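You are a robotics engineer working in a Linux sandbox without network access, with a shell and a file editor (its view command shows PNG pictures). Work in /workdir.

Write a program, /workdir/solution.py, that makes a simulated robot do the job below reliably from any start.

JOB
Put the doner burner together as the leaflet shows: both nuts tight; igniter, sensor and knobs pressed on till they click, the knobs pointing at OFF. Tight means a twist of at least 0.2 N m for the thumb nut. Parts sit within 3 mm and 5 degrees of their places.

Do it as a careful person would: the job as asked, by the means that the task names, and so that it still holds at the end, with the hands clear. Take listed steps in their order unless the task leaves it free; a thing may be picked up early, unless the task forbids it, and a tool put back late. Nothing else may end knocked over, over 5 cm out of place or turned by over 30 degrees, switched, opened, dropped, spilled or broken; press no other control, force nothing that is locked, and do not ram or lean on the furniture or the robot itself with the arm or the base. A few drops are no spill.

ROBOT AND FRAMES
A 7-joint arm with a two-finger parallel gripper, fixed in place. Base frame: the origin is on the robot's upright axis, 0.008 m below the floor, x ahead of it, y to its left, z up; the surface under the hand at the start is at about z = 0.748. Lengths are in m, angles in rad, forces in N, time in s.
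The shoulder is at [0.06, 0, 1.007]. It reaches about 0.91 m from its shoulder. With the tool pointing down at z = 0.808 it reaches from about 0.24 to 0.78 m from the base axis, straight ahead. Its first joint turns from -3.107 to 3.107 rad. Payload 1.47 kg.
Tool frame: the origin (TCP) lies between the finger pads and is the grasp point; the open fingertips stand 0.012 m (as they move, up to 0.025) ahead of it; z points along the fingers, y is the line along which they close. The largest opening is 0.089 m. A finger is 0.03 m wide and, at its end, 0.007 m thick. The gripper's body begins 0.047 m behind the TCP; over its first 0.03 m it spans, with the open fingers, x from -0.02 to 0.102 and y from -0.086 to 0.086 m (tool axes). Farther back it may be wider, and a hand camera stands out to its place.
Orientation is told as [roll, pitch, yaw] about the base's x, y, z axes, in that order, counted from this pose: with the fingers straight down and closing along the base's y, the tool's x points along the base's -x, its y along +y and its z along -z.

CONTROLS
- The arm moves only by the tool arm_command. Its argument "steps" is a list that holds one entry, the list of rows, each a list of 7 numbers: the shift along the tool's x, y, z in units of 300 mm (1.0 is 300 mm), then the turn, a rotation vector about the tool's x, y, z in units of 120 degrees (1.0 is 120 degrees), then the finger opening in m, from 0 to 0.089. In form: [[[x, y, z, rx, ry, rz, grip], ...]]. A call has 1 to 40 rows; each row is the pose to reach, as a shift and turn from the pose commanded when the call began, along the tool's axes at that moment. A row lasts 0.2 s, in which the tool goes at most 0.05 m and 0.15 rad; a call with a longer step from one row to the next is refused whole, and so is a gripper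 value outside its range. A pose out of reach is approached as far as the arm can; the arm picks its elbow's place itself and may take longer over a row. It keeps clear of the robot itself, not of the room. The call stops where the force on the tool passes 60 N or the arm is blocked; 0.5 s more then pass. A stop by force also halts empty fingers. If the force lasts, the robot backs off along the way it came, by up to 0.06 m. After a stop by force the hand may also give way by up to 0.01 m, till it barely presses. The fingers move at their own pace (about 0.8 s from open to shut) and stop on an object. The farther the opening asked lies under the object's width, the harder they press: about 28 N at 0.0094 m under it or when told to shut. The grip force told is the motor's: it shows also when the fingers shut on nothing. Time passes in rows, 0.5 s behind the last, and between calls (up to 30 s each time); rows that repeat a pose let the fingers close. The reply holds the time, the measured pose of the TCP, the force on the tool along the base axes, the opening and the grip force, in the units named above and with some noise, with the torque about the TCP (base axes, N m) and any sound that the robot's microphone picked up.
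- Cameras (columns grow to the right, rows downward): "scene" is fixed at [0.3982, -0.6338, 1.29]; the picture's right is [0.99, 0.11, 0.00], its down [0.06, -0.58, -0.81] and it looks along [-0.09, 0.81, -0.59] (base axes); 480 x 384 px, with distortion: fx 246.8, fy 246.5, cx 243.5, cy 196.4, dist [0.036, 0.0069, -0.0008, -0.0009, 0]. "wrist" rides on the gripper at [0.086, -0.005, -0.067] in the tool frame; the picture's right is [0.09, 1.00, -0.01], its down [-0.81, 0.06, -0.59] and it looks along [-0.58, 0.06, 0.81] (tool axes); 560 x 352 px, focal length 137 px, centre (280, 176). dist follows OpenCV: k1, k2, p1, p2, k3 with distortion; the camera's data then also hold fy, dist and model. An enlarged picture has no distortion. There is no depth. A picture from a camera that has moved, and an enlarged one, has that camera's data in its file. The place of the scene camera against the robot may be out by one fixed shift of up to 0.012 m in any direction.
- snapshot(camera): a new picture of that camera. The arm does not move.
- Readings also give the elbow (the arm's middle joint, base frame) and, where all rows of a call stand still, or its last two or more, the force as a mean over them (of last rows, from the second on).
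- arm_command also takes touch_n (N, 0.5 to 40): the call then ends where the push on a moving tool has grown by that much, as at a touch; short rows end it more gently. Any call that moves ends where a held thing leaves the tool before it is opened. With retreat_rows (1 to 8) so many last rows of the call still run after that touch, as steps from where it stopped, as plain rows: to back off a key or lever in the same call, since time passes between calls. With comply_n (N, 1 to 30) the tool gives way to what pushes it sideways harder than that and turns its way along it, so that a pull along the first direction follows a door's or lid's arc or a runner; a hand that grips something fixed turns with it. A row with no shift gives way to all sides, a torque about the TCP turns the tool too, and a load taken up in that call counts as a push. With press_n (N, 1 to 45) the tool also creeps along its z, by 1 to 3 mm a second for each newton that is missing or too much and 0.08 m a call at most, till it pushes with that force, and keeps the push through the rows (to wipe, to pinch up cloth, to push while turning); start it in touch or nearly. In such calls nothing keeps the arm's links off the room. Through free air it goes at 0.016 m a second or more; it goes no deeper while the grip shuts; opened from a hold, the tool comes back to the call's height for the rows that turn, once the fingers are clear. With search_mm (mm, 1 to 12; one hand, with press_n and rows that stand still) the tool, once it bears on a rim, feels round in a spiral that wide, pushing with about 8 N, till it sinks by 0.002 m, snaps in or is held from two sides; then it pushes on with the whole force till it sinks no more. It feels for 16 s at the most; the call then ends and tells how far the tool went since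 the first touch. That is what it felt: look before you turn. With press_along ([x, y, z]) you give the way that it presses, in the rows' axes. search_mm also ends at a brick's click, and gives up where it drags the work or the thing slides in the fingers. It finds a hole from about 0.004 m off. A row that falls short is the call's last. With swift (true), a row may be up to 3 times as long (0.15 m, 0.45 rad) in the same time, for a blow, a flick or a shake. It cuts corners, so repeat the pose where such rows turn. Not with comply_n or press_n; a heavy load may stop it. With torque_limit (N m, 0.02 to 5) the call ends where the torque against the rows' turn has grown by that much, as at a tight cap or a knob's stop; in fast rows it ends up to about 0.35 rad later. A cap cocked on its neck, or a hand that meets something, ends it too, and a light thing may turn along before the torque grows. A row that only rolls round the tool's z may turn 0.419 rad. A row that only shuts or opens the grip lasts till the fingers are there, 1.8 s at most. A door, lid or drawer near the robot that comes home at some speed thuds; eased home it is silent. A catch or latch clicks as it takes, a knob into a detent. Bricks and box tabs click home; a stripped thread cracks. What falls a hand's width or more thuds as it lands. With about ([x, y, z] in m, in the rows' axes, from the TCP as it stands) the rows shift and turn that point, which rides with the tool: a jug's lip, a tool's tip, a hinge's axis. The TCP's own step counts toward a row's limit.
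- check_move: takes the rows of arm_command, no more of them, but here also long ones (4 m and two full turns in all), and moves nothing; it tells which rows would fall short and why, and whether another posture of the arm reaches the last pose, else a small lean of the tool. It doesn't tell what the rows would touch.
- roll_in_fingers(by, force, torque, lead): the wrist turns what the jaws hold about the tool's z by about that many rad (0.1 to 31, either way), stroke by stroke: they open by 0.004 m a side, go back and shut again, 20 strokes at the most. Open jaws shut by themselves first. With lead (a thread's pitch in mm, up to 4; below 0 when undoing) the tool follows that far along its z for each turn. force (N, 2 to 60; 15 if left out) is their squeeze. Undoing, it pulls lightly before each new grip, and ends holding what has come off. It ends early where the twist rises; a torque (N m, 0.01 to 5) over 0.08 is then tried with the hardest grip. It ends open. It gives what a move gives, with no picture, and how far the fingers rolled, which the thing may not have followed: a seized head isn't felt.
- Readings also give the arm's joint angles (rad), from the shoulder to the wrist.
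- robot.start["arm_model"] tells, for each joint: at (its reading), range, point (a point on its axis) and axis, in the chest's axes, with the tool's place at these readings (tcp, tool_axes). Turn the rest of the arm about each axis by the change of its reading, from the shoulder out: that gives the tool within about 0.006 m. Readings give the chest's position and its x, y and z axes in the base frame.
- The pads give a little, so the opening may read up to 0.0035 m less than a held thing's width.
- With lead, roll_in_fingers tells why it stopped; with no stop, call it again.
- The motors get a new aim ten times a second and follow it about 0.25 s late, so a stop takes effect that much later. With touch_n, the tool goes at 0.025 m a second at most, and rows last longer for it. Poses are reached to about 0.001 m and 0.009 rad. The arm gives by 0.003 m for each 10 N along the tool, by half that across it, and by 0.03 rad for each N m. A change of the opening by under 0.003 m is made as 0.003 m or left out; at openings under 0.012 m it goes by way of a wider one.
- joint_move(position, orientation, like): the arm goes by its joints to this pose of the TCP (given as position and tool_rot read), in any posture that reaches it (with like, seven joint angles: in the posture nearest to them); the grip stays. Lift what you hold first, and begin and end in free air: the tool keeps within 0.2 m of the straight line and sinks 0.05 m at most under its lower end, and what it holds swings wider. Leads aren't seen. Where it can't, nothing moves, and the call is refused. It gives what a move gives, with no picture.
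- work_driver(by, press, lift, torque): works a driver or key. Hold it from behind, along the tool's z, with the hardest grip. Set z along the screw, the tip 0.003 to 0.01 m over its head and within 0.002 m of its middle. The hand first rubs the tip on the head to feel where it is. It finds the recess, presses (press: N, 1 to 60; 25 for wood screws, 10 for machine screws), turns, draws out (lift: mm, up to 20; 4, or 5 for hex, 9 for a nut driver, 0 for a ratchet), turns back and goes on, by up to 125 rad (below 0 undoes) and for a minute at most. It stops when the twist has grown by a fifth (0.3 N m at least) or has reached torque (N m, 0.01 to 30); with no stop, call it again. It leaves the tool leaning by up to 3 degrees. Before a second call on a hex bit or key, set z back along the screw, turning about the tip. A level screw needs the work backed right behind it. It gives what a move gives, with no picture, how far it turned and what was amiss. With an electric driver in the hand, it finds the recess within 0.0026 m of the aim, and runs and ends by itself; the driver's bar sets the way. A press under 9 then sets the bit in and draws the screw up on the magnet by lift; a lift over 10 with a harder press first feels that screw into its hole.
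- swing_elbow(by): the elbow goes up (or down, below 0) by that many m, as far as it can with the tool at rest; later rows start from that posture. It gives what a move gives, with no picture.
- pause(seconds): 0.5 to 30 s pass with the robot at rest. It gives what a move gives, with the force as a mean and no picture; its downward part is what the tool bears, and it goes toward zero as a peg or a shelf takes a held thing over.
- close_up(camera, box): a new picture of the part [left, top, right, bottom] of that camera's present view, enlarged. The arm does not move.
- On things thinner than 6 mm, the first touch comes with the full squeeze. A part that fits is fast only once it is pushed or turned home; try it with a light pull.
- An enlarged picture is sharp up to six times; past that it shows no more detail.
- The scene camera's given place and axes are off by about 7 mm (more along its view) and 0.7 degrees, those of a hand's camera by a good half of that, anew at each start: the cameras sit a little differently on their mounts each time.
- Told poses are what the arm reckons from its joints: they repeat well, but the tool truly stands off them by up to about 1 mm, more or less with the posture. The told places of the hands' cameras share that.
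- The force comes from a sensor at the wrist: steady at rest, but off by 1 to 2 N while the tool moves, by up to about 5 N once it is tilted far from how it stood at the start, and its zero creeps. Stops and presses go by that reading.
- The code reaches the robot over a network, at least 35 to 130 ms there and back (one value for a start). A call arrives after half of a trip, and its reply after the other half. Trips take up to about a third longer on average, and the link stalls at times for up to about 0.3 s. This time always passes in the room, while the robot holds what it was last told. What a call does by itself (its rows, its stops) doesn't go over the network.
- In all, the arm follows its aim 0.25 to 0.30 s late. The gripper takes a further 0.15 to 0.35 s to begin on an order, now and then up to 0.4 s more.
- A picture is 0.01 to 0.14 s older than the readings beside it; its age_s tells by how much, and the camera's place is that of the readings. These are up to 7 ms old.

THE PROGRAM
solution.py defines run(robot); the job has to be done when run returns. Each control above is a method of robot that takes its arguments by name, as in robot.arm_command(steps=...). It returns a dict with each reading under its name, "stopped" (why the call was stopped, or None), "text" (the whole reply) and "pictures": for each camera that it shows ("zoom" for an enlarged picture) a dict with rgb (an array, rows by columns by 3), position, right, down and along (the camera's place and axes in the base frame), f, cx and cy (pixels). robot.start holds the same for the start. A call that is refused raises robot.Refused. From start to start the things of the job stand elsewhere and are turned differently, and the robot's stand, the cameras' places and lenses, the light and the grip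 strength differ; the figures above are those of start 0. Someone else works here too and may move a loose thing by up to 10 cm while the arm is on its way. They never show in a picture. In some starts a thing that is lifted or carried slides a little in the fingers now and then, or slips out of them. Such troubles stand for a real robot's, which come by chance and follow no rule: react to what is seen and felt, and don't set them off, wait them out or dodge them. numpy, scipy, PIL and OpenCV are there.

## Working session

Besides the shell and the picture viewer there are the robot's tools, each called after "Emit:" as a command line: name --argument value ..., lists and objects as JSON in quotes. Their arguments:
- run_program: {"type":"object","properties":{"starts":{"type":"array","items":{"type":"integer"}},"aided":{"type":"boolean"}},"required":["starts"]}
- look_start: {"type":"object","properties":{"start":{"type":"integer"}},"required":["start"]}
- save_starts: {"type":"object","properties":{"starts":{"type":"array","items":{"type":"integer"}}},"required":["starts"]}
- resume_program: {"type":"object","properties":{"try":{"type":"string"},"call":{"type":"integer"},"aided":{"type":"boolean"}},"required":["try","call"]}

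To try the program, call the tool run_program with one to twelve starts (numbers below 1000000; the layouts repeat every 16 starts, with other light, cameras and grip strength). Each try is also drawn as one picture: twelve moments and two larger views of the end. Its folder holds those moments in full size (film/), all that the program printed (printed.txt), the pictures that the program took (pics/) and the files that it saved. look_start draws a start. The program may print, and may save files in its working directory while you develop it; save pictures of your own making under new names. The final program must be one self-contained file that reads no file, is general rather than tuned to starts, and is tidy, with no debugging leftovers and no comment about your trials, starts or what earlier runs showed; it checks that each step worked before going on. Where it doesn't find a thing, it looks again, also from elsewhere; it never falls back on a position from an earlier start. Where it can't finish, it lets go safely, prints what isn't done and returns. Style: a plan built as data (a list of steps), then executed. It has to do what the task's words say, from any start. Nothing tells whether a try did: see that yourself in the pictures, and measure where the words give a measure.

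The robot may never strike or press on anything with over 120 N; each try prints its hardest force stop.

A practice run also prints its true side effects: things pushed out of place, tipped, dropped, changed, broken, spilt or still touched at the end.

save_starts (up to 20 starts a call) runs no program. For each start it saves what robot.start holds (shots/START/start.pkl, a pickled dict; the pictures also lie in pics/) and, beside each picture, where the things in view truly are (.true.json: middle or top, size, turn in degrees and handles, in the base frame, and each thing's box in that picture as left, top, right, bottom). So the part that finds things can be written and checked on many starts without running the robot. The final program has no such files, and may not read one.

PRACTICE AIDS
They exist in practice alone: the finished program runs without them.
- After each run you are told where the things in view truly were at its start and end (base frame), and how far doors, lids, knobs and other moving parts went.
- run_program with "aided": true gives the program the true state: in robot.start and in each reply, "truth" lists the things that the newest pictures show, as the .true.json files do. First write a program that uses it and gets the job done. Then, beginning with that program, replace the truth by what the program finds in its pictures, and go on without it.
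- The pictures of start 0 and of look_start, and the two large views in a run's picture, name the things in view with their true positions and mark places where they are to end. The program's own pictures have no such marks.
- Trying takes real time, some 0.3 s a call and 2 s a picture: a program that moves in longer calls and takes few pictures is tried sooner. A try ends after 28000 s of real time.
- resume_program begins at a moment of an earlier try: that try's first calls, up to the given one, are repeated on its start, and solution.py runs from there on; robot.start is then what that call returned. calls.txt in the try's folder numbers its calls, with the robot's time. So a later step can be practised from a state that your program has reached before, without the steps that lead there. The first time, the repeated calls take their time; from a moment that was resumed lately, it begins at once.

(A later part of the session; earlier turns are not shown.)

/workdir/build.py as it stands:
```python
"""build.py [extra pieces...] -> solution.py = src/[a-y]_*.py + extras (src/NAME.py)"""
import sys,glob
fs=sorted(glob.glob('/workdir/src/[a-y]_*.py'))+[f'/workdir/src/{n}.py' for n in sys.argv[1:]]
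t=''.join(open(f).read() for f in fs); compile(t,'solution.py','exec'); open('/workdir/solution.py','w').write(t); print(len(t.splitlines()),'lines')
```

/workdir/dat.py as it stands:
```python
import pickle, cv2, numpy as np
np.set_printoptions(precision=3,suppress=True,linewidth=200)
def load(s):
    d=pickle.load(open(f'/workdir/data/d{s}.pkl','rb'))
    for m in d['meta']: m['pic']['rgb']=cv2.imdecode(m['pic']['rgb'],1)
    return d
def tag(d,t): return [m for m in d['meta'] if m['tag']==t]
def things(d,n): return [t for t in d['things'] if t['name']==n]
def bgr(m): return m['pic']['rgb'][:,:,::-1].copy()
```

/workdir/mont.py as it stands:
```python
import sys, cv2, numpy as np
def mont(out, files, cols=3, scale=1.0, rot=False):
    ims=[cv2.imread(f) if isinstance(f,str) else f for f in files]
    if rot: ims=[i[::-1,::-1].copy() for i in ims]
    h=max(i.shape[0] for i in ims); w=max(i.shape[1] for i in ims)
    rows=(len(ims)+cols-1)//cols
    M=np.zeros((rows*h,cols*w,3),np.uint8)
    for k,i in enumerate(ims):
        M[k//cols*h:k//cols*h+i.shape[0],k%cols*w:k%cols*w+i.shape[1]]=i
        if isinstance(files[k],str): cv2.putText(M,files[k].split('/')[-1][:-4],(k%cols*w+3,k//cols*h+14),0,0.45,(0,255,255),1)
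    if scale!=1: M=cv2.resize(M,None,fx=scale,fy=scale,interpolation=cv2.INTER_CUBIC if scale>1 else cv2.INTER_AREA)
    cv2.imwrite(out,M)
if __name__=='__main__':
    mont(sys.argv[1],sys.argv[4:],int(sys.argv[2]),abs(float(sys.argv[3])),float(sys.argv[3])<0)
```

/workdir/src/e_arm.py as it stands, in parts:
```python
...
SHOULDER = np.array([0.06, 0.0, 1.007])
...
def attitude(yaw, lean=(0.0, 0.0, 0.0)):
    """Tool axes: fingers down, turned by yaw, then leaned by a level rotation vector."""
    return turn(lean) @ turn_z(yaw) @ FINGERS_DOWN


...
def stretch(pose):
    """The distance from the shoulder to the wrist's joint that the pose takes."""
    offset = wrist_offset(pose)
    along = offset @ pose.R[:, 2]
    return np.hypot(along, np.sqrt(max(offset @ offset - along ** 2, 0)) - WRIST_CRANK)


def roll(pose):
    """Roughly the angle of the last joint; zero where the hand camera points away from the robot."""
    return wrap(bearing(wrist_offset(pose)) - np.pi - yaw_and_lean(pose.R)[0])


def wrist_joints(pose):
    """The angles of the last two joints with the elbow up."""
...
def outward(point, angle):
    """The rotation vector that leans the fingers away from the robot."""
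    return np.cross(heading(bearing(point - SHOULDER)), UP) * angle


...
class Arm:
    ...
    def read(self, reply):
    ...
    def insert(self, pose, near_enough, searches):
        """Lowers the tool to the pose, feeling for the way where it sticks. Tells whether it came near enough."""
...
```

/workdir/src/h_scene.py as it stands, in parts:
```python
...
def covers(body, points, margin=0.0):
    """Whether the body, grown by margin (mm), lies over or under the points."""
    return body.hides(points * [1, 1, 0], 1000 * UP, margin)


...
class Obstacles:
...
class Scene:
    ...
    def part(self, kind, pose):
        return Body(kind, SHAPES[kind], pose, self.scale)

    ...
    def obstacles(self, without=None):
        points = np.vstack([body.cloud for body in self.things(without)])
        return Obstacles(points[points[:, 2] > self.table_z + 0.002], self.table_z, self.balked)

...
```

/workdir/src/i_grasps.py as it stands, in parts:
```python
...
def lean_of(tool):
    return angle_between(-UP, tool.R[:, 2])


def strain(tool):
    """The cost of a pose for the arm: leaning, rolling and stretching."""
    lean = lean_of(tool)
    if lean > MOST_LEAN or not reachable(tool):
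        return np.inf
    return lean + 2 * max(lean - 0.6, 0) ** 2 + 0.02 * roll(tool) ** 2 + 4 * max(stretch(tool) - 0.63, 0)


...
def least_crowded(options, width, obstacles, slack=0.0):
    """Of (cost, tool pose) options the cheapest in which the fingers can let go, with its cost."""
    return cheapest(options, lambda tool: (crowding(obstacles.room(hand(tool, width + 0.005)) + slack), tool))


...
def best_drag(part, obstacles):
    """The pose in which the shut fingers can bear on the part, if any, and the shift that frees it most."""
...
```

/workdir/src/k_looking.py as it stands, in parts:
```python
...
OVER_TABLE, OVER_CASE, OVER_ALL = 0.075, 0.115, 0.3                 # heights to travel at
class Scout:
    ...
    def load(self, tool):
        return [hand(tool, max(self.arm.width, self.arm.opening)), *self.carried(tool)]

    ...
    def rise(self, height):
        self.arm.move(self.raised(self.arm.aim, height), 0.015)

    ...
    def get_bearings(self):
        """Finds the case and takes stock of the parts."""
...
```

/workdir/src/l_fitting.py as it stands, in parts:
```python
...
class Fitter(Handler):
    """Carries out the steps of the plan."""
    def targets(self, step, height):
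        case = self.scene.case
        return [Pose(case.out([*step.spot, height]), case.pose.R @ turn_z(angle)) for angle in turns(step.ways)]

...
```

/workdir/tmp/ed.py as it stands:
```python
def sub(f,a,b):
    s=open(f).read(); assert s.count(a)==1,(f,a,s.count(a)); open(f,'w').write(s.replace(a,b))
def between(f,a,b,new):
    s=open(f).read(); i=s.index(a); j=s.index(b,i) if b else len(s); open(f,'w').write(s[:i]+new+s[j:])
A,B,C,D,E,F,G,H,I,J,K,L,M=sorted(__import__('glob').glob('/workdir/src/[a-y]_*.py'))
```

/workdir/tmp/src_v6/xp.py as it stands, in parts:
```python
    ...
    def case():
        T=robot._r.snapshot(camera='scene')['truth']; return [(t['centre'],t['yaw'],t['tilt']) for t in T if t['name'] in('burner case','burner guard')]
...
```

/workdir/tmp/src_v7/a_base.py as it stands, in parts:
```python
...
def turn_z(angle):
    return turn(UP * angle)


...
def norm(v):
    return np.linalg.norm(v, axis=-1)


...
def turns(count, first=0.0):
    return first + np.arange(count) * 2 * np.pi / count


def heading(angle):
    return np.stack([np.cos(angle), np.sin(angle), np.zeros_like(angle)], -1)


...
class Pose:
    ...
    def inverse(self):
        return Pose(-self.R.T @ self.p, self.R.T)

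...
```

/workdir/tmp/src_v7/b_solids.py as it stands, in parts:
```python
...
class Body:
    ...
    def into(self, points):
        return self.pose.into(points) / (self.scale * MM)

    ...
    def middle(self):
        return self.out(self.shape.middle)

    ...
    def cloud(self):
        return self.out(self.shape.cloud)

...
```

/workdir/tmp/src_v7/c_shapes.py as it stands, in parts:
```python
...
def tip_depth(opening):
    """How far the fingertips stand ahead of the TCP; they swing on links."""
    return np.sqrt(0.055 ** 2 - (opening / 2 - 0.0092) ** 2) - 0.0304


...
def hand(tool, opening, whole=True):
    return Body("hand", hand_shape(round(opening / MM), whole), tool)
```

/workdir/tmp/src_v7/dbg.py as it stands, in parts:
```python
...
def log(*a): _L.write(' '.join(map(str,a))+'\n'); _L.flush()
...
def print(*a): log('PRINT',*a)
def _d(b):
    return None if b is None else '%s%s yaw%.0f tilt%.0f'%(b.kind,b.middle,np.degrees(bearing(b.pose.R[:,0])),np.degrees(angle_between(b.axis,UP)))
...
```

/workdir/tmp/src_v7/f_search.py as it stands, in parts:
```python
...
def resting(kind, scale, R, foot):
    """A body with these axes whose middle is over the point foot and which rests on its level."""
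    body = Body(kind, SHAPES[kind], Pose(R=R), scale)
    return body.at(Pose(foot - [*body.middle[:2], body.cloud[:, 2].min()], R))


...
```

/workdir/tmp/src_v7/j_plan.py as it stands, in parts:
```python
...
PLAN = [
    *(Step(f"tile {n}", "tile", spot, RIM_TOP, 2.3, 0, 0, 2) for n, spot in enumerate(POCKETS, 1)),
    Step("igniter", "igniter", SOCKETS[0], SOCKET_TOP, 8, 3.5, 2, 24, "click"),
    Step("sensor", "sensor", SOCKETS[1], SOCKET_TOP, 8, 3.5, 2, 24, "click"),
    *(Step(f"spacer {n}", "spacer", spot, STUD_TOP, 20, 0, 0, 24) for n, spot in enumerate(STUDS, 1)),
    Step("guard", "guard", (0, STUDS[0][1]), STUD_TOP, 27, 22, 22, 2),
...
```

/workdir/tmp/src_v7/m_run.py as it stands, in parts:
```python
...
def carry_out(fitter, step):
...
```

```bash
cd /workdir; cat > tmp/q.py <<'E'
import sys; sys.path.insert(0,'/workdir')
from lib import *
import json,glob
for z in (0.742,0.756):
  for lean in np.arange(0.3,1.15,0.05):
    out=[]
    for ms in (0.642,0.648):
      best=None
      for r in np.arange(0.7,0.95,0.001):
        tip=np.array([0.06+r,0,z]); R=attitude(np.pi,outward(tip,lean)); tool=Pose(tip-R[:,2]*tip_depth(0),R)
        if stretch(tool)<ms: best=(round(r,3),round(wrist_joints(tool)[0],2),round(hand(tool,0).bottom-z,3))
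      out.append(tuple(map(float,best)))
    print(z,'%.2f'%lean,out)
for n in range(16):
    T=json.load(open(f'shots/{n}/pics/000_scene.true.json')); T=T if isinstance(T,list) else T.get('things',T)
    print(n,[(t['name'].split()[-1],round(float(norm(np.array(t['centre'])[:2]-SHOULDER[:2])),3)) for t in T if norm(np.array(t['centre'])[:2]-SHOULDER[:2])>0.74 and 'leaf' not in t['name']])
E
python3 tmp/q.py; for d in runs/035*; do grep -B3 -A14 -E "did not get hold|met something" $d/log.txt | grep -E "match pick|RECOG" | cut -c1-160; echo; done
```

```text
0.742 0.30 [(0.793, 0.86, -0.005), (0.8, 0.96, -0.005)]
0.742 0.35 [(0.805, 0.81, -0.005), (0.811, 0.89, -0.005)]
0.742 0.40 [(0.815, 0.74, -0.006), (0.821, 0.81, -0.006)]
0.742 0.45 [(0.825, 0.67, -0.007), (0.831, 0.75, -0.007)]
0.742 0.50 [(0.835, 0.61, -0.008), (0.841, 0.69, -0.008)]
0.742 0.55 [(0.844, 0.55, -0.008), (0.85, 0.63, -0.008)]
0.742 0.60 [(0.852, 0.48, -0.009), (0.858, 0.57, -0.009)]
0.742 0.65 [(0.859, 0.41, -0.01), (0.865, 0.49, -0.01)]
0.742 0.70 [(0.865, 0.34, -0.01), (0.871, 0.42, -0.01)]
0.742 0.75 [(0.871, 0.28, -0.011), (0.877, 0.36, -0.011)]
0.742 0.80 [(0.875, 0.2, -0.011), (0.881, 0.28, -0.011)]
0.742 0.85 [(0.879, 0.14, -0.012), (0.885, 0.21, -0.012)]
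0.742 0.90 [(0.882, 0.07, -0.013), (0.888, 0.15, -0.013)]
0.742 0.95 [(0.883, 0.01, -0.013), (0.889, 0.06, -0.013)]
0.742 1.00 [(0.884, 0.08, -0.013), (0.89, 0.0, -0.013)]
0.742 1.05 [(0.884, 0.15, -0.014), (0.89, 0.07, -0.014)]
0.742 1.10 [(0.882, 0.22, -0.014), (0.888, 0.15, -0.014)]
0.756 0.30 [(0.794, 0.89, -0.005), (0.8, 0.97, -0.005)]
0.756 0.35 [(0.805, 0.82, -0.005), (0.811, 0.9, -0.005)]
0.756 0.40 [(0.816, 0.76, -0.006), (0.822, 0.84, -0.006)]
0.756 0.45 [(0.826, 0.69, -0.007), (0.832, 0.77, -0.007)]
0.756 0.50 [(0.836, 0.63, -0.008), (0.842, 0.71, -0.008)]
0.756 0.55 [(0.845, 0.57, -0.008), (0.851, 0.64, -0.008)]
0.756 0.60 [(0.853, 0.5, -0.009), (0.859, 0.57, -0.009)]
0.756 0.65 [(0.861, 0.44, -0.01), (0.867, 0.52, -0.01)]
0.756 0.70 [(0.867, 0.36, -0.01), (0.873, 0.44, -0.01)]
0.756 0.75 [(0.873, 0.3, -0.011), (0.879, 0.37, -0.011)]
0.756 0.80 [(0.878, 0.23, -0.011), (0.884, 0.3, -0.011)]
0.756 0.85 [(0.882, 0.16, -0.012), (0.888, 0.24, -0.012)]
0.756 0.90 [(0.885, 0.09, -0.013), (0.891, 0.17, -0.013)]
0.756 0.95 [(0.887, 0.02, -0.013), (0.893, 0.09, -0.013)]
0.756 1.00 [(0.888, 0.05, -0.013), (0.894, 0.02, -0.013)]
0.756 1.05 [(0.888, 0.13, -0.014), (0.894, 0.05, -0.014)]
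0.756 1.10 [(0.887, 0.2, -0.014), (0.893, 0.12, -0.014)]
0 [('nut', 0.759)]
1 []
2 [('tile', 0.77)]
3 [('nut', 0.827), ('sensor', 0.741)]
4 [('tile', 0.828)]
5 [('spacer', 0.814), ('nut', 0.752), ('igniter', 0.74), ('sensor', 0.788)]
6 [('tile', 0.757)]
7 [('tile', 0.797), ('tile', 0.819)]
8 [('tile', 0.773), ('tile', 0.749), ('nut', 0.783)]
9 [('spacer', 0.764)]
10 [('tile', 0.759), ('tile', 0.795), ('nut', 0.759)]
11 [('tile', 0.812), ('sensor', 0.758)]
12 [('nut', 0.759), ('sensor', 0.754)]
13 [('tile', 0.768), ('nut', 0.803)]
14 [('tile', 0.759), ('tile', 0.827), ('nut', 0.792)]
15 []
  RECOG inspect v[49, 50] tile[0.5666 0.5214 0.7489] yaw136 tilt0 -> tile[0.567  0.5211 0.7496] yaw136 tilt0 1.01 
    match pick v[51] 0.89 tile[0.5671 0.5212 0.7496] yaw136 tilt0 



  RECOG inspect v[47, 48] tile[0.7094 0.5004 0.7531] yaw19 tilt0 -> tile[0.7093 0.4999 0.7531] yaw19 tilt0 1.03 
    match pick v[49] 0.88 tile[0.709  0.4997 0.7531] yaw19 tilt0 




  RECOG inspect v[51, 52] tile[0.7531 0.4212 0.7372] yaw144 tilt1 -> tile[0.753  0.4211 0.7368] yaw144 tilt1 1.01 
    match pick v[53] 0.85 tile[0.7528 0.4213 0.7368] yaw144 tilt1 

  RECOG inspect v[65, 66] tile[0.5855 0.3977 0.7528] yaw18 tilt0 -> tile[0.5089 0.3988 0.7536] yaw108 tilt5 0.38 
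  RECOG inspect v[68, 69] tile[0.4996 0.3849 0.7516] yaw19 tilt0 -> tile[0.4996 0.3852 0.753 ] yaw19 tilt1 0.83 


  RECOG inspect v[45, 46] tile[0.6808 0.2591 0.7443] yaw68 tilt0 -> tile[0.681  0.2593 0.7457] yaw68 tilt0 0.94 
    match pick v[47] 0.87 tile[0.6812 0.2592 0.7457] yaw68 tilt0 

  RECOG inspect v[67, 68] tile[0.514  0.2654 0.7565] yaw59 tilt2 -> tile[0.4977 0.3183 0.7548] yaw58 tilt0 1.03 
    match pick v[69] 0.88 tile[0.4979 0.3184 0.7548] yaw58 tilt0 
```

```bash
cd /workdir && for s in 100 103 107 98 96 99; do echo == $s; grep -E "STEP|RECOG|PICK|PRINT|SETDOWN" runs/035_start$s/log.txt | awk '/STEP igniter/{exit} {print}' | grep -v "RECOG check" | grep -B2 -A5 -E "did not get|met some" | cut -c1-150; done; ./ctx 035_start100 "did not get hold" 8 1 1 170
```

```text
== 100
  RECOG inspect v[45, 46] tile[0.7095 0.5143 0.7489] yaw83 tilt0 -> tile[0.7096 0.5138 0.7497] yaw83 tilt1 0.90 
  PICK tile[0.7096 0.5138 0.7497] yaw83 tilt1 lean37 roll0.1 play14
PRINT tile 2: the fingers did not get hold of the tile
STEP tile 2 cpu63
  RECOG inspect v[49, 50] tile[0.5666 0.5214 0.7489] yaw136 tilt0 -> tile[0.567  0.5211 0.7496] yaw136 tilt0 1.01 
  PICK tile[0.567  0.5211 0.7496] yaw136 tilt0 lean4 roll-0.0 play14
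  SETDOWN tile
  RECOG inspect v[53, 54] tile[0.4401 0.3933 0.7498] yaw150 tilt0 -> tile[0.4396 0.394  0.7498] yaw150 tilt0 0.92 
== 103
  RECOG inspect v[43, 44] tile[0.4743 0.6823 0.7531] yaw43 tilt0 -> tile[0.4734 0.6824 0.7531] yaw43 tilt0 0.98 
  PICK tile[0.4734 0.6824 0.7531] yaw43 tilt0 lean24 roll0.3 play14
PRINT tile 2: the fingers did not get hold of the tile
STEP tile 2 cpu57
  RECOG inspect v[47, 48] tile[0.7094 0.5004 0.7531] yaw19 tilt0 -> tile[0.7093 0.4999 0.7531] yaw19 tilt0 1.03 
  PICK tile[0.7093 0.4999 0.7531] yaw19 tilt0 lean30 roll0.4 play14
  SETDOWN tile
  RECOG inspect v[51, 52] tile[0.4206 0.4246 0.7576] yaw90 tilt0 -> tile[0.4204 0.4252 0.7542] yaw90 tilt0 1.00 
== 107
  RECOG inspect v[47, 48] tile[0.3543 0.4397 0.7359] yaw136 tilt0 -> tile[0.3542 0.4399 0.737 ] yaw136 tilt0 1.01 
  PICK tile[0.3542 0.4399 0.737 ] yaw136 tilt0 lean0 roll-1.4 play14
PRINT tile 2: the fingers did not get hold of the tile
STEP tile 2 cpu65
  RECOG inspect v[51, 52] tile[0.7531 0.4212 0.7372] yaw144 tilt1 -> tile[0.753  0.4211 0.7368] yaw144 tilt1 1.01 
  PICK tile[0.753  0.4211 0.7368] yaw144 tilt1 lean30 roll-0.5 play14
  SETDOWN tile
  RECOG inspect v[55, 56] tile[0.4606 0.3789 0.7368] yaw90 tilt0 -> tile[0.4606 0.3785 0.7368] yaw90 tilt0 1.04 
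== 98
  RECOG inspect v[41, 42] tile[0.801  0.21   0.7443] yaw105 tilt0 -> tile[0.8007 0.2097 0.7448] yaw105 tilt2 0.98 
  PICK tile[0.8007 0.2097 0.7448] yaw105 tilt2 lean13 roll0.0 play14
PRINT tile 1: the fingers did not get hold of the tile
STEP tile 1 cpu58
  RECOG inspect v[45, 46] tile[0.6808 0.2591 0.7443] yaw68 tilt0 -> tile[0.681  0.2593 0.7457] yaw68 tilt0 0.94 
  PICK tile[0.681  0.2593 0.7457] yaw68 tilt0 lean0 roll-0.8 play14
STEP tile 2 cpu60
  RECOG inspect v[53, 54] tile[0.4077 0.2208 0.7454] yaw1 tilt1 -> tile[0.4075 0.2206 0.7447] yaw2 tilt0 1.01 
== 96
  RECOG inspect v[61, 62] tile[0.5855 0.3987 0.7528] yaw18 tilt0 -> tile[0.5855 0.3977 0.7528] yaw18 tilt0 0.91 
  PICK tile[0.5855 0.3977 0.7528] yaw18 tilt0 lean0 roll0.3 play14
PRINT tile 4: the fingers did not get hold of the tile
STEP tile 4 cpu72
  RECOG inspect v[65, 66] tile[0.5855 0.3977 0.7528] yaw18 tilt0 -> tile[0.5089 0.3988 0.7536] yaw108 tilt5 0.38 
  RECOG inspect v[68, 69] tile[0.4996 0.3849 0.7516] yaw19 tilt0 -> tile[0.4996 0.3852 0.753 ] yaw19 tilt1 0.83 
  PICK tile[0.4996 0.3852 0.753 ] yaw19 tilt1 lean0 roll0.4 play14
PRINT tile 4: the arm was stopped (stopped in row 11: the held thing left the tool; the commanded pose is now the measured one)
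== 99
  RECOG inspect v[63, 64] tile[0.5135 0.2648 0.7537] yaw59 tilt0 -> tile[0.514  0.2654 0.7565] yaw59 tilt2 0.83 
  PICK tile[0.514  0.2654 0.7565] yaw59 tilt2 lean1 roll-0.5 play14
PRINT tile 4: the fingers met something on their way to the tile
STEP tile 4 cpu81
  RECOG inspect v[67, 68] tile[0.514  0.2654 0.7565] yaw59 tilt2 -> tile[0.4977 0.3183 0.7548] yaw58 tilt0 1.03 
  PICK tile[0.4977 0.3183 0.7548] yaw58 tilt0 lean0 roll-0.4 play14
 t192.8 go<fly_over [0.7085 0.5136 0.8383] y-2.56 l0.64 q3 -0.00 q7 0.20 F [ 0.7 0. -0.1] T [0.07 0.07 0.05] w88.4 0
 match pick v[47] 0.93 tile[0.71 0.5139 0.7497] yaw83 tilt1 
 t194.2 go<settle [0.709 0.5133 0.7877] y-2.56 l0.64 q3 -0.01 q7 0.22 F [ 0.4 -0.3 -0.2] T [0.12 0. 0.06] w88.4 0
 t195.1 go<settle [0.7086 0.5139 0.7858] y-2.55 l0.65 q3 -0.02 q7 0.22 F [ 0. -0.2 -0.9] T [ 0.11 -0.09 0.04] w88.4 0
 t195.9 go<settle [0.7094 0.5135 0.7869] y-2.56 l0.65 q3 -0.03 q7 0.23 F [ 0.2 -0.2 -0.5] T [ 0.11 -0.03 0.03] w88.4 0
 t197.3 lower<pick [0.7093 0.5134 0.7684] y-2.56 l0.65 q3 -0.03 q7 0.24 F [ 0.3 -0.5 -0.4] T [ 0.14 -0.02 0.07] w88.4 0
 t198.8 grip<pick [0.7093 0.5133 0.7684] y-2.56 l0.65 q3 -0.03 q7 0.24 F [ 0.3 -0.4 -0.3] T [ 0.11 -0.02 0.05] w68.4 0
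 t200.3 grip<pick [0.7093 0.5133 0.7685] y-2.56 l0.65 q3 -0.03 q7 0.24 F [ 0.3 -0.4 -0.3] T [ 0.12 -0.02 0.06] w88.4 0
PRINT tile 2: the fingers did not get hold of the tile
 t202.5 rise<free_hand [0.7093 0.5131 0.8778] y-2.56 l0.65 q3 -0.01 q7 0.21 F [ 0.2 -0.4 -0.7] T [ 0.14 -0.05 0.05] w88.4 0
```

```bash
cd /workdir && cat tmp/xp.sh src/xp.py; python3 - <<'E'
exec(open('/workdir/tmp/ed.py').read())
between(I,'def best_drag',None,'''def best_drag(part, obstacles):
    """The pose in which the shut fingers can bear on the part, if any, and the shift that frees it most."""
    outline, top = KDTree(part.cloud[:, :2]), np.append(part.middle[:2], part.top)
    points = obstacles.points[obstacles.points[:, 2] > part.bottom + 0.002]

    def out_of_reach(shift):
        gaps, _ = outline.query((points - shift)[:, :2])
        too_far = norm((top + shift - SHOULDER)[:2]) - 0.78
        return np.exp(np.append(0.6 * (points[:, 2] - part.bottom) - gaps, too_far) / 0.01).sum()

    shift, options = min(0.025 * heading(turns(24)), key=out_of_reach), []
    for ahead, yaw, lean in product(np.arange(0, 1.4, 0.13), turns(24), 0.79 * np.linspace(0, 1, 8) ** 0.6):
        spot, R = top + ahead * shift, attitude(yaw, outward(top, lean))
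        lowest = np.append(np.clip(-10 * R[2, :2], -1, 1) * [0.016, 0.007], tip_depth(0))
        tool = Pose(spot - R @ lowest, R)
        if covers(part, spot, -3) if lean else np.all(np.abs(tool.into(top)[:2]) < [0.011, 0.004]):
            options.append((strain(tool) + 0.75 * ahead + 0.5 * (not covers(part, spot, -5.5)), tool))
    return least_crowded(options, 0, obstacles)[1], shift
''')
E
cat > tmp/q.py <<'E'
import sys; sys.path.insert(0,'/workdir')
from lib import *
import time
ob=Obstacles(np.array([[0.5,0,0.76]]),0.7435,[])
for r in (0.6,0.75,0.8,0.85,0.87,0.88,0.891,0.9,0.91):
  for yaw in (0,0.7,1.57):
    p=resting('tile',1.0,turn_z(yaw+0.72),np.array([0.06+r*np.cos(.72),r*np.sin(.72),0.7435])); t0=time.time()
    t,s=best_drag(p,ob); print(r,yaw,t and (round(lean_of(t),2),round(roll(t),2),round(stretch(t),3),round(wrist_joints(t)[0],2),p.into(t.out([0,0,tip_depth(0)])).round(0)),s.round(3),round(time.time()-t0,1))
E
python3 tmp/q.py | sed 's/np.float64//g'; grep -n "" runs/035_start100/calls.txt | tail -3 | cut -c1-200
```

```text
#!/bin/sh
# experiment: body of run(robot) on stdin, with arm defined
cd /workdir; { echo; echo "def _run(robot):"; echo "    arm=Arm(robot); arm.opening=arm.width"; sed 's/^/    /'; } > src/xp.py; python3 build.py dbg xp

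def _run(robot):
    arm=Arm(robot); arm.opening=arm.width
    def guard():
        T=robot._r.snapshot(camera='wrist')['truth']; return [{k:t[k] for k in ('centre','yaw','tilt','size')} for t in T if t['name']=='burner guard'][0]
    arm.unfold(); arm.go(Pose(np.array([0.45,0.1,1.0]),attitude(np.pi)))
    t=guard(); log('RESULT',t)
    sc=max(t['size'])/0.352; yaw=np.radians(t['yaw'])
    g=Body('guard',SHAPES['guard'],Pose(np.array(t['centre'])-0.004*sc*UP,turn_z(yaw)),sc)
    w=32.2*sc*MM
    tool=Pose(g.out([0,0,0.8])+UP*tip_depth(w),attitude(yaw+np.pi/2))
    arm.opening=w+0.005
    arm.go(tool.shifted(0.05*UP)); arm.settle(tool.shifted(0.015*UP)); log('RESULT left',arm.lower(tool))
    log('RESULT grip',arm.grip(w-0.0105),w)
    robot._r.close_up(camera='wrist',box=[200,160,360,260])
    arm.go(arm.aim.shifted(0.02*UP),0.008); log('RESULT',guard())
    arm.go(arm.aim.shifted(0.1*UP),0.025); log('RESULT',guard())
    for s in (1,-1,1,-1): arm.go(arm.aim.shifted([-0.05*s,0.1*s,0]).turned(UP*0.5*s),0.035); log('RESULT',guard())
    robot._r.close_up(camera='wrist',box=[200,160,360,260])
0.6 0 ((0.0), (-0.07), (0.524), (0.82), array([ 0.,  0., 12.])) [-0.018 -0.018  0.   ] 0.5
0.6 0.7 ((0.0), (-0.07), (0.524), (0.82), array([ 0.,  0., 12.])) [-0.018 -0.018  0.   ] 0.5
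0.6 1.57 ((0.0), (-0.07), (0.524), (0.82), array([ 0.,  0., 12.])) [-0.018 -0.018  0.   ] 0.4
0.75 0 ((0.25), (-0.07), (0.626), (0.85), array([16., -0., 16.])) [-0.018 -0.018  0.   ] 0.5
0.75 0.7 ((0.25), (-0.07), (0.626), (0.85), array([ 12., -10.,  16.])) [-0.018 -0.018  0.   ] 0.5
0.75 1.57 ((0.25), (-0.07), (0.626), (0.85), array([ -0., -16.,  16.])) [-0.018 -0.018  0.   ] 0.4
0.8 0 ((0.37), (-1.36), (0.64), (0.78), array([ 8., 10., 16.])) [-0.018 -0.018  0.   ] 0.4
0.8 0.7 ((0.37), (-1.36), (0.64), (0.78), array([13.,  2., 16.])) [-0.018 -0.018  0.   ] 0.5
0.8 1.57 ((0.37), (-1.36), (0.64), (0.78), array([10., -8., 16.])) [-0.018 -0.018  0.   ] 0.3
0.85 0 ((0.65), (-1.1), (0.641), (0.45), array([11., 11., 21.])) [-0.018 -0.018  0.   ] 0.3
0.85 0.7 ((0.65), (-1.1), (0.641), (0.45), array([15.,  2., 21.])) [-0.018 -0.018  0.   ] 0.4
0.85 1.57 ((0.65), (-1.1), (0.641), (0.45), array([ 11., -11.,  21.])) [-0.018 -0.018  0.   ] 0.3
0.87 0 ((0.79), (1.22), (0.641), (0.25), array([  8., -13.,  21.])) [-0.018 -0.018  0.   ] 0.3
0.87 0.7 ((0.79), (1.22), (0.641), (0.25), array([ -2., -15.,  21.])) [-0.018 -0.018  0.   ] 0.3
0.87 1.57 ((0.79), (1.22), (0.641), (0.25), array([-13.,  -8.,  21.])) [-0.018 -0.018  0.   ] 0.2
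0.88 0 ((0.79), (1.22), (0.642), (0.26), array([ -1., -14.,  21.])) [-0.018 -0.018  0.   ] 0.2
0.88 0.7 ((0.79), (1.22), (0.642), (0.26), array([-10.,  -9.,  21.])) [-0.018 -0.018  0.   ] 0.2
0.88 1.57 ((0.79), (1.22), (0.642), (0.26), array([-14.,   1.,  21.])) [-0.018 -0.018  0.   ] 0.2
0.891 0 ((0.79), (-1.36), (0.642), (0.26), array([-12.,  13.,  20.])) [-0.018 -0.018  0.   ] 0.2
0.891 0.7 ((0.79), (-1.36), (0.642), (0.26), array([-1., 18., 20.])) [-0.018 -0.018  0.   ] 0.2
0.891 1.57 None [-0.018 -0.018  0.   ] 0.2
0.9 0 None [-0.018 -0.018  0.   ] 0.2
0.9 0.7 ((0.79), (-1.36), (0.641), (0.25), array([-9., 24., 20.])) [-0.018 -0.018  0.   ] 0.2
0.9 1.57 None [-0.018 -0.018  0.   ] 0.2
0.91 0 None [-0.018 -0.018  0.   ] 0.2
0.91 0.7 None [-0.018 -0.018  0.   ] 0.2
0.91 1.57 None [-0.018 -0.018  0.   ] 0.2
301:301 504.2 s arm_command
302:302 504.3 s close_up
303:303 506.3 s arm_command
```

```bash
cd /workdir && sh tmp/xp.sh <<'E'
f=Fitter(robot); f.get_bearings(); sc=f.scene
log('RESULT',[_d(b) for b in sc.loose if b.kind=='tile'])
sc.loose=[b for b in sc.loose if not (b.kind=='tile' and covers(sc.case,b.middle))]
for st in PLAN[:3]: sc.fitted[st]=sc.case.pose.inverse()*f.targets(st,0)[0]
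carry_out(f,PLAN[3]); f.rise(OVER_ALL)
E
```

```text
2135 lines
```

Emit:
resume_program --try "035_start100" --call 303 --aided true

```text
start 100: the program ran to its end; ended at 915 s after 186 calls; force stops 0; side effects: none; picture: runs/036_start100/film.png
truly, at the start (base frame, m): burner case middle [0.678, 0.143, 0.788], turned -88.0 degrees; burner tile middle [0.71, 0.514, 0.75], turned -97.0 degrees; burner tile middle [0.426, 0.462, 0.75], turned -149.0 degrees; burner tile middle [0.568, 0.521, 0.75], turned -44.0 degrees; burner tile middle [0.345, 0.214, 0.75], turned -25.0 degrees; burner guard middle [0.498, 0.119, 0.759], turned 105.0 degrees; spacer middle [0.441, 0.007, 0.754], turned -97.0 degrees; spacer middle [0.367, -0.063, 0.754], turned -54.0 degrees; thumb nut middle [0.724, -0.133, 0.758], turned -93.0 degrees; gas knob middle [0.64, -0.244, 0.765], turned -57.0 degrees; spark igniter middle [0.64, -0.31, 0.777], turned -4.0 degrees; thumb nut middle [0.43, -0.144, 0.75], turned 124.0 degrees; gas knob middle [0.556, -0.414, 0.757], turned -156.0 degrees; flame sensor middle [0.689, -0.231, 0.777], turned 18.0 degrees; parts board middle [0.641, -0.208, 0.754], turned -101.0 degrees; guard rest middle [0.521, 0.13, 0.75], turned -77.0 degrees
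truly, at the end (base frame, m): burner case middle [0.678, 0.143, 0.788], turned -88.0 degrees; burner tile middle [0.718, 0.051, 0.794], turned -88.0 degrees; burner tile middle [0.709, 0.263, 0.794], turned -87.0 degrees; burner tile middle [0.711, 0.192, 0.794], turned 92.0 degrees; burner tile middle [0.714, 0.122, 0.794], turned 92.0 degrees; burner guard middle [0.498, 0.119, 0.759], turned 105.0 degrees; spacer middle [0.441, 0.007, 0.754], turned -97.0 degrees; spacer middle [0.367, -0.063, 0.754], turned -54.0 degrees; thumb nut middle [0.724, -0.133, 0.758], turned -93.0 degrees; gas knob middle [0.64, -0.244, 0.765], turned -57.0 degrees; thumb nut middle [0.43, -0.144, 0.75], turned 124.0 degrees; gas knob middle [0.556, -0.414, 0.757], turned -156.0 degrees; flame sensor middle [0.689, -0.231, 0.777], turned 18.0 degrees; burner leaflet middle [0.944, 0.074, 0.886], turned -90.0 degrees; guard rest middle [0.521, 0.13, 0.75], turned -77.0 degrees; parts board middle [0.641, -0.208, 0.754], turned -101.0 degrees
```

```bash
cd /workdir && grep -E "RESULT|STEP|RECOG|PICK|PRINT|SETDOWN|drag|CRASH" runs/036_start100/log.txt | awk '/RESULT/{p=1} p' | cut -c1-190
```

```text
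RESULT ['tile[0.7302 0.5878 0.7496] yaw83 tilt0', 'tile[0.48   0.2103 0.7694] yaw105 tilt3', 'tile[0.5025 0.1224 0.7742] yaw104 tilt10', 'tile[0.4873 0.1805 0.7702] yaw105 tilt6']
STEP tile 4 cpu107
  RECOG inspect v[51, 52] tile[0.7302 0.5878 0.7496] yaw83 tilt0 -> tile[0.7304 0.5881 0.7496] yaw83 tilt0 1.07 TRUE d[-0.4 -0.1  0.4] yaw-97 tilt0
PRINT DRAG tile[0.7304 0.5881 0.7496] yaw83 tilt0
  t772.4 lower<drag [0.7064 0.5624 0.7777] y2.36 l0.78 q3 0.07 q7 1.55 F [ 0.3 -0.4  0.1] T [ 0.14 -0.05  0.04] w0.0 15 stopped in row 8: TOUCH
  t773.9 lower<drag [0.7084 0.5616 0.7775] y2.36 l0.80 q3 0.07 q7 1.55 F [ 1.  -0.3  1.1] T [ 0.17 -0.04  0.05] w0.0 15 stopped in row 4: TOUCH
  t777.1 drag<shift [0.6906 0.5461 0.7776] y2.36 l0.80 q3 0.05 q7 1.58 F [1.  0.2 4.9] T [ 0.25 -0.05  0.04] w0.0 15
  t778.4 drag<shift [0.6896 0.5443 0.7913] y2.36 l0.79 q3 0.05 q7 1.57 F [ 0.6 -0.2 -0.5] T [ 0.12 -0.02  0.06] w0.0 15
  RECOG inspect v[54, 55] tile[0.7127 0.5705 0.7496] yaw83 tilt0 -> tile[0.713  0.5707 0.7496] yaw83 tilt0 1.03 TRUE d[ 0.  -0.7  0.4] yaw-97 tilt0
PRINT DRAG tile[0.713  0.5707 0.7496] yaw83 tilt0
  t799.8 lower<drag [0.71   0.5643 0.7843] y-2.36 l0.78 q3 0.26 q7 0.17 F [ 0.5 -0.1  0. ] T [ 0.14 -0.05  0.06] w0.0 15 stopped in row 7: TOUCH
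  t801.2 lower<drag [0.7097 0.564  0.7842] y-2.36 l0.79 q3 0.25 q7 0.17 F [ 0.2 -0.2  0.3] T [ 0.15 -0.06  0.05] w0.0 14 stopped in row 4: TOUCH
  t804.5 drag<shift [0.6928 0.5469 0.7843] y-2.35 l0.79 q3 0.19 q7 0.26 F [0.8 0.4 4.8] T [ 0.18 -0.07  0.04] w0.0 15
  t805.8 drag<shift [0.6921 0.5454 0.799 ] y-2.35 l0.78 q3 0.20 q7 0.26 F [ 0.6 -0.5 -0.5] T [ 0.15 -0.02  0.07] w0.0 15
  RECOG inspect v[57, 58] tile[0.6953 0.553  0.7496] yaw83 tilt0 -> tile[0.6948 0.5518 0.7496] yaw84 tilt0 1.04 TRUE d[0.2 0.2 0.4] yaw-96 tilt0
  PICK tile[0.6948 0.5518 0.7496] yaw84 tilt0 lean37 roll0.2 play14
  SETDOWN tile
  RECOG inspect v[61, 62] tile[0.4602 0.3716 0.7491] yaw120 tilt0 -> tile[0.4608 0.371  0.7499] yaw120 tilt0 0.85 TRUE d[0.2 0.  0.1] yaw-60 tilt0
  PICK tile[0.4608 0.371  0.7499] yaw120 tilt0 lean0 roll-1.3 play14
  RECOG check v[66, 67] tile[0.7168 0.0511 0.7935] yaw92 tilt0 -> tile[0.7169 0.0503 0.7928] yaw92 tilt2 0.64 TRUE d[1.1 0.7 1.2] yaw-88 tilt0
```

```bash
cd /workdir && grep -E "RECOG.*tile" runs/036_start100/log.txt | head -12 | cut -c1-190; cat src/f_search.py; sed -n '/^def evidence/,$p' src/d_vision.py
```

```text
  RECOG inspect v[31, 32] tile[0.7301 0.5886 0.7487] yaw83 tilt0 -> tile[0.7302 0.5878 0.7496] yaw83 tilt0 0.97 TRUE d[-0.2  0.2  0.4] yaw-97 tilt0
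  RECOG inspect v[33, 34] tile[0.4768 0.1895 0.7487] yaw105 tilt0 -> tile[0.4873 0.1805 0.7702] yaw105 tilt6 0.66 TRUE d[223.7  11.5  23.8] yaw92 tilt0
  RECOG inspect v[35, 36] tile[0.46   0.257  0.7487] yaw105 tilt0 -> tile[0.4711 0.2302 0.7607] yaw100 tilt13 0.59 TRUE d[237.9  32.8  33.3] yaw-87 tilt0
  RECOG inspect v[37, 38] tile[0.4968 0.1125 0.7487] yaw105 tilt0 -> tile[0.5159 0.0797 0.7752] yaw103 tilt9 0.65 TRUE d[198.1  42.3  18.8] yaw92 tilt0
  RECOG inspect v[39, 40] tile[0.4881 0.1456 0.7487] yaw105 tilt0 -> tile[0.5025 0.1224 0.7742] yaw104 tilt10 0.67 TRUE d[211.5  -0.4  19.8] yaw92 tilt0
  RECOG inspect v[41, 42] tile[ 0.532  -0.0229  0.7487] yaw104 tilt0 -> tile[0.5321 0.012  0.7704] yaw105 tilt3 0.64 TRUE d[181.9 110.   23.6] yaw92 tilt0
  RECOG inspect v[43, 44] tile[0.4691 0.2228 0.7487] yaw105 tilt0 -> tile[0.48   0.2103 0.7694] yaw105 tilt3 0.68 TRUE d[231.  -18.3  24.6] yaw92 tilt0
  RECOG inspect v[51, 52] tile[0.7302 0.5878 0.7496] yaw83 tilt0 -> tile[0.7304 0.5881 0.7496] yaw83 tilt0 1.07 TRUE d[-0.4 -0.1  0.4] yaw-97 tilt0
  RECOG inspect v[54, 55] tile[0.7127 0.5705 0.7496] yaw83 tilt0 -> tile[0.713  0.5707 0.7496] yaw83 tilt0 1.03 TRUE d[ 0.  -0.7  0.4] yaw-97 tilt0
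  RECOG inspect v[57, 58] tile[0.6953 0.553  0.7496] yaw83 tilt0 -> tile[0.6948 0.5518 0.7496] yaw84 tilt0 1.04 TRUE d[0.2 0.2 0.4] yaw-96 tilt0
  RECOG inspect v[61, 62] tile[0.4602 0.3716 0.7491] yaw120 tilt0 -> tile[0.4608 0.371  0.7499] yaw120 tilt0 0.85 TRUE d[0.2 0.  0.1] yaw-60 tilt0
  RECOG check v[66, 67] tile[0.7168 0.0511 0.7935] yaw92 tilt0 -> tile[0.7169 0.0503 0.7928] yaw92 tilt2 0.64 TRUE d[1.1 0.7 1.2] yaw-88 tilt0


# ---------------------------------------------------------------- searching pictures for things

@dataclass(frozen=True)
class Looks:
    """What a kind looks like. Tones are brightness, warmth and greenness against the table's."""
    low: tuple
    high: tuple
    swatches: np.ndarray    # points of the shape that have such a tone
    cell: float             # the grain of the search
    period: float           # the turn about its axis after which it looks the same; 0 if it is round

    def likeness(self, tone):
        outside = np.maximum(np.maximum(self.low - tone, tone - self.high), 0) / [0.15, 0.05, 0.05]
        return np.exp(-(outside ** 2).sum(-1))


def patch(xs, ys, zs):
    return np.stack(np.meshgrid(xs, ys, zs), -1).reshape(-1, 3)


PROBE_SWATCHES = patch([-2, 2], [-2, 2], [18, 24, 30])
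LOOKS = {
    "case": Looks((-3, -1, -1), (-0.15, 1, 1), np.vstack([patch(range(-125, 126, 50), [25, 45], 0),
                                                          patch(range(-45, 46, 10), [-62, -34], 0)]), 0.004, 2 * np.pi),
    "board": Looks((-0.5, 0.4, -0.3), (0.7, 1.1, 0.3), patch(range(-100, 101, 50), [-60, 0, 60], 8), 0.004, 2 * np.pi),
    "rest": Looks((-0.8, 0.35, -0.3), (0.9, 1.2, 0.3), patch([-105, 105], range(-30, 31, 10), 14), 0.003, np.pi),
    "guard": Looks((-0.6, 0.05, -0.2), (2, 0.5, 0.2), patch([-168, -156, 156, 168], [-18, 18], 8), 0.003, np.pi),
    "tile": Looks((-0.2, 0.05, -0.2), (2, 0.75, 0.2), patch([-24, -8, 8, 24], [-14, 0, 14], 6), 0.002, np.pi),
    "igniter": Looks((-0.6, 0.05, -0.2), (2, 0.62, 0.15), PROBE_SWATCHES, 0.001, 0),
    "sensor": Looks((-1.6, 0.78, -0.5), (0.1, 3.2, 0.45), PROBE_SWATCHES, 0.001, 0),
    "spacer": Looks((-3, -0.3, -0.3), (-0.45, 0.75, 0.3), patch([-4, 4], [-4, 4], [8, 14]), 0.001, 0),
    "nut": Looks((-1.0, 0.15, -0.05), (2, 2.5, 0.7), ring_samples(0, 0, 11, 9, 5)[:, :3], 0.001, 0),
    "knob": Looks((-3, 0.0, -0.3), (0.1, 0.5, 0.3), ring_samples(0, 0, 8, 13, 7)[:, :3], 0.002, 2 * np.pi),
}


def tones(view, blur):
    red, green, blue = np.moveaxis(np.log(cv2.GaussianBlur(view.rgb, (0, 0), blur) + 10), -1, 0)
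    bright = (red + green + blue) / 3
    return np.dstack([bright - np.median(bright), red - blue, green - (red + blue) / 2])


class Sheet:
    """Views laid flat onto the level z, as a grid of tones."""

    def __init__(self, views, z, cell):
        corners = np.vstack([v.onto_level(patch([0, v.width], [0, v.height], 0)[:, :2], z) for v in views])
        low, high = np.clip([corners.min(0), corners.max(0)], [0.0, -1.0, 0], [1.1, 1.0, 2])
        axes = [np.arange(low[i], high[i] + 2 * cell, cell) for i in (0, 1)]
        self.points = np.stack(np.meshgrid(*axes, z, indexing="ij"), -1)[:, :, 0]
        self.z, self.cell = z, cell
        self.tones = np.zeros(self.points.shape, np.float32)
        off_centre = np.full(self.points.shape[:2], np.inf)
        for view in views:
            pixels = view.project(self.points)
            offset = np.abs(pixels / [view.width, view.height] - 0.5).max(-1)
            better = (offset < off_centre) & (offset < 0.5)
            better[better] = view.sees(self.points[better])
            if better.any():
                blur = 0.4 * cell / np.median(view.pixel_size(self.points[better]))
                self.tones[better] = sample(tones(view, blur), pixels[better])
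                off_centre[better] = offset[better]
        self.seen = np.isfinite(off_centre)

    @cached_property
    def grain(self):
        """The way that edges run, as complex numbers of twice their angle, up to 1 in size."""
        dx, dy = (ndimage.gaussian_filter(self.tones, (0.6, 0.6, 0), order) for order in ((1, 0, 0), (0, 1, 0)))
        way = ndimage.gaussian_filter(((dy - 1j * dx) ** 2).sum(-1), 0.7)
        size = ndimage.gaussian_filter((dx ** 2 + dy ** 2).sum(-1), 0.7)
        return (way / (size + 0.03 ** 2) * ndimage.binary_erosion(self.seen, iterations=3)).astype(np.complex64)

    def likeness(self, looks, table_tone):
        return (looks.likeness(self.tones - table_tone) * self.seen).astype(np.float32)

    def shadow(self, points, eye):
        """Where the points appear on the sheet."""
        return eye + (points - eye) * (self.z - eye[2]) / (points[..., 2:] - eye[2])

    def best_place(self, body, eye, spots, likeness):
        """Tries the body's middle at each of the spots (cell numbers). Gives the best score and body."""
        samples = body.shape.visible_edges(body.into(eye))
        samples = samples[::len(samples) // 130 + 1]
        middle = self.shadow(body.middle, eye)

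        def cells(local):
            steps = np.round((self.shadow(body.out(local), eye) - middle) / self.cell).astype(int)
            return spots[:, None] + steps[:, 0] * self.seen.shape[1] + steps[:, 1]

        ends = [self.shadow(body.out(samples[:, :3] + t * samples[:, 3:6]), eye) for t in (0, 0.1)]
        way = (unit(ends[1] - ends[0]) @ [1, -1j, 0]).astype(np.complex64) ** 2
        score = (self.grain.take(cells(samples[:, :3]), mode="clip") @ way).real / len(way)
        score *= likeness.take(cells(LOOKS[body.kind].swatches), mode="clip").mean(1)
        shift = self.points.reshape(-1, 3)[spots[score.argmax()]] - middle
        return score.max(), body.at(body.pose.shifted(shift * (eye[2] - body.middle[2]) / (eye[2] - self.z)))

    def best_turn(self, body, eye, spots, likeness):
        """Like best_place, but also turns the body: coarsely, and finely if that looks promising."""
        def best_among(yaws):
            return best_of(self.best_place(body.at(body.pose.turned(UP * yaw, body.middle)), eye, spots, likeness)
                           for yaw in yaws)

        yaws = yaws_to_try(body.kind, LOOKS[body.kind].period if abs(body.axis[2]) > 0.9 else 2 * np.pi)
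        best = best_among(yaws[::3])
        return best_among(yaws) if best[0] > 0.4 and len(yaws) > 1 else best


def resting(kind, scale, R, foot):
    """A body with these axes whose middle is over the point foot and which rests on its level."""
    body = Body(kind, SHAPES[kind], Pose(R=R), scale)
    return body.at(Pose(foot - [*body.middle[:2], body.cloud[:, 2].min()], R))


def yaws_to_try(kind, period):
    step = 1.5 * LOOKS[kind].cell / (SHAPES[kind].radius * MM)
    return np.linspace(0, period, int(period / step) + 1, endpoint=False)


def best_of(scored):
    return max(scored, key=lambda pair: pair[0], default=(0.0, None))


def best_first(scored):
    return sorted(scored, key=lambda pair: -pair[0])


def level_fit(views, body, others=(), size=0.0):
    """Fits a roughly placed body that stays on its level; it may grow or shrink by about size."""
    looks = LOOKS[body.kind]
    turns = looks.period > 0 or abs(body.axis[2]) < 0.9
    windows = np.geomspace(1 + 2 * looks.cell / MM, 1, 6)
    return fit(views, body, [0.02, 0.02, 0, 0, 0, 0.3 * turns, size], windows, others)


def best_match(views, bodies, others=()):
    return best_of((match(views, body, others), body) for body in bodies)


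def pointed(views, knob):
    """The upright knob, turned so that its mark lies on the white stripe."""
    strips = np.stack([patch(x, range(5, 15), 28) for x in (0, -3.6, 3.6)])

    def stripe(view, body):
        image, _ = view.layer(0.7 * MM / view.pixel_size(body.middle))
        middle, *flanks = sample(image, view.project(body.out(strips)))[..., 0].mean(1)
        return middle - max(flanks)

    turned = [knob.at(knob.pose.turned(knob.axis * angle)) for angle in np.arange(0, 2 * np.pi, 0.06)]
    return max(turned, key=lambda body: sum(stripe(view, body) for view in views))


def in_fingers(view, part, tool):
    """Where a held part is, which may have slid down the fingers or tipped between them."""
    pads = tool.out([0, 0, 0.015])

    def merit(body):
        moved = body.pose * part.pose.inverse()
        slid = np.abs((moved.out(pads) - pads) @ tool.R)
        return match([view], body) - slid @ [40, 0, 8] - 0.7 * norm(turn_vector(moved.R))

    tips = np.linspace(-0.18, 0.18, 13 if part.kind == "guard" else 5)
    starts = [part.at(part.pose.turned(tool.R[:, 1] * tip, pads).shifted(tool.R @ slide * MM))
              for tip in tips for slide in patch([-2.5, 0, 2.5], 0, range(0, 13, 3))]
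    spread = [0.0003, 0.001, 0.002, 0.01, 0.03, 0.01, 0]
    return max((fit([view], body, spread, (2.5, 1.5, 1, 0.7), axes=tool.R) for body in starts), key=merit)


def find_large(kind, views, level, table_tone, scales, allowed):
    """The best place on a level for one of the large flat things, with its score."""
    looks = LOOKS[kind]
    sheet = Sheet(views, resting(kind, 1, np.eye(3), UP * level).out(looks.swatches[0])[2], looks.cell)
    likeness = sheet.likeness(looks, table_tone)
    busy = ndimage.uniform_filter(np.abs(sheet.grain), 9) > 0.25
    spots = np.flatnonzero((busy | (likeness > 0.5)) & allowed(sheet.points))
    return best_of(sheet.best_place(resting(kind, scale, turn_z(yaw), UP * level), 100 * UP, spots, likeness)
                   for scale in scales for yaw in yaws_to_try(kind, looks.period) if len(spots))


def largest_patch(mask):
    labels, _ = ndimage.label(mask)
    return labels == np.bincount(labels.ravel(), minlength=2)[1:].argmax() + 1


def find_leaflet(sheet, table_tone, case):
    """The room that the leaflet takes: it leans back from the front edge of the pale patch behind the case."""
    pale = sheet.likeness(LOOKS["guard"], table_tone) > 0.5
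    pale &= (case.into(sheet.points)[..., 1] > 88) & (norm(sheet.points - case.middle) < 0.5)
    points = sheet.points[largest_patch(ndimage.binary_opening(ndimage.binary_closing(pale, iterations=2), iterations=3))]
    if len(points) * sheet.cell ** 2 < 0.01:
        return None
    fronts = []
    for yaw in np.arange(-0.7, 0.7, 0.02):
        R = case.pose.R @ turn_z(yaw)
        local = points @ R
        front = local[local[:, 1] < np.percentile(local[:, 1], 0.5) + 0.02]
        fronts.append((len(front), (R, front.min(0), front.max(0))))
    R, low, high = best_of(fronts)[1]
    shape = Shape([Box(-15, (high[0] - low[0]) / MM + 15, 0, 350, -12, 0)], grain=12)
    return Body("leaflet", shape, Pose(R @ low, R @ turn([1.0, 0, 0])))
def evidence(views, body, others):
    """A stricter match: that of the weakest direction of edges, not counting fine texture, less if much is hidden."""
    hits, ways = [], []
    for view in views:
        edges = confirmed_edges(view, body, others)
        mm = MM / view.pixel_size(body.middle)
        _, broad = colour_step(view.layer(mm)[0], edges.found, 1.3 * mm * edges.normals, edges.signs)
        hits.append(edges.weights * (body.shape.dark or clearness(broad)))
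        ways.append(unit(edges.normals @ view.pose.R[:2, :2].T))
    hits, shares = np.concatenate(hits), (np.vstack(ways) @ heading(turns(16))[:, :2].T) ** 2
    in_sight = len(hits) / sum(len(body.shape.visible_edges(body.into(view.pose.p))) for view in views)
    return (hits @ shares / (shares.sum(0) + 3)).min() * np.sqrt(min(in_sight / 0.6, 1))


def fit(views, body, spread, windows=(4, 2.5, 1.5, 1, 0.7), others=(), axes=np.eye(3)):
    """Moves the body onto its edges. Spread: freedom in shift (3), turn (3) and size."""
    x = np.zeros(7)
    for window in windows:
        found = [find_edges(view, displaced(body, x, axes), window * MM, others) for view in views]

        def errors_of(y):
            moved = displaced(body, y, axes)
            return np.concatenate([edge_errors(view, moved, edges) for view, edges in zip(views, found)])

        x = robust_solve(errors_of, x, found, window * MM, np.asarray(spread, float))
    return displaced(body, x, axes)
```

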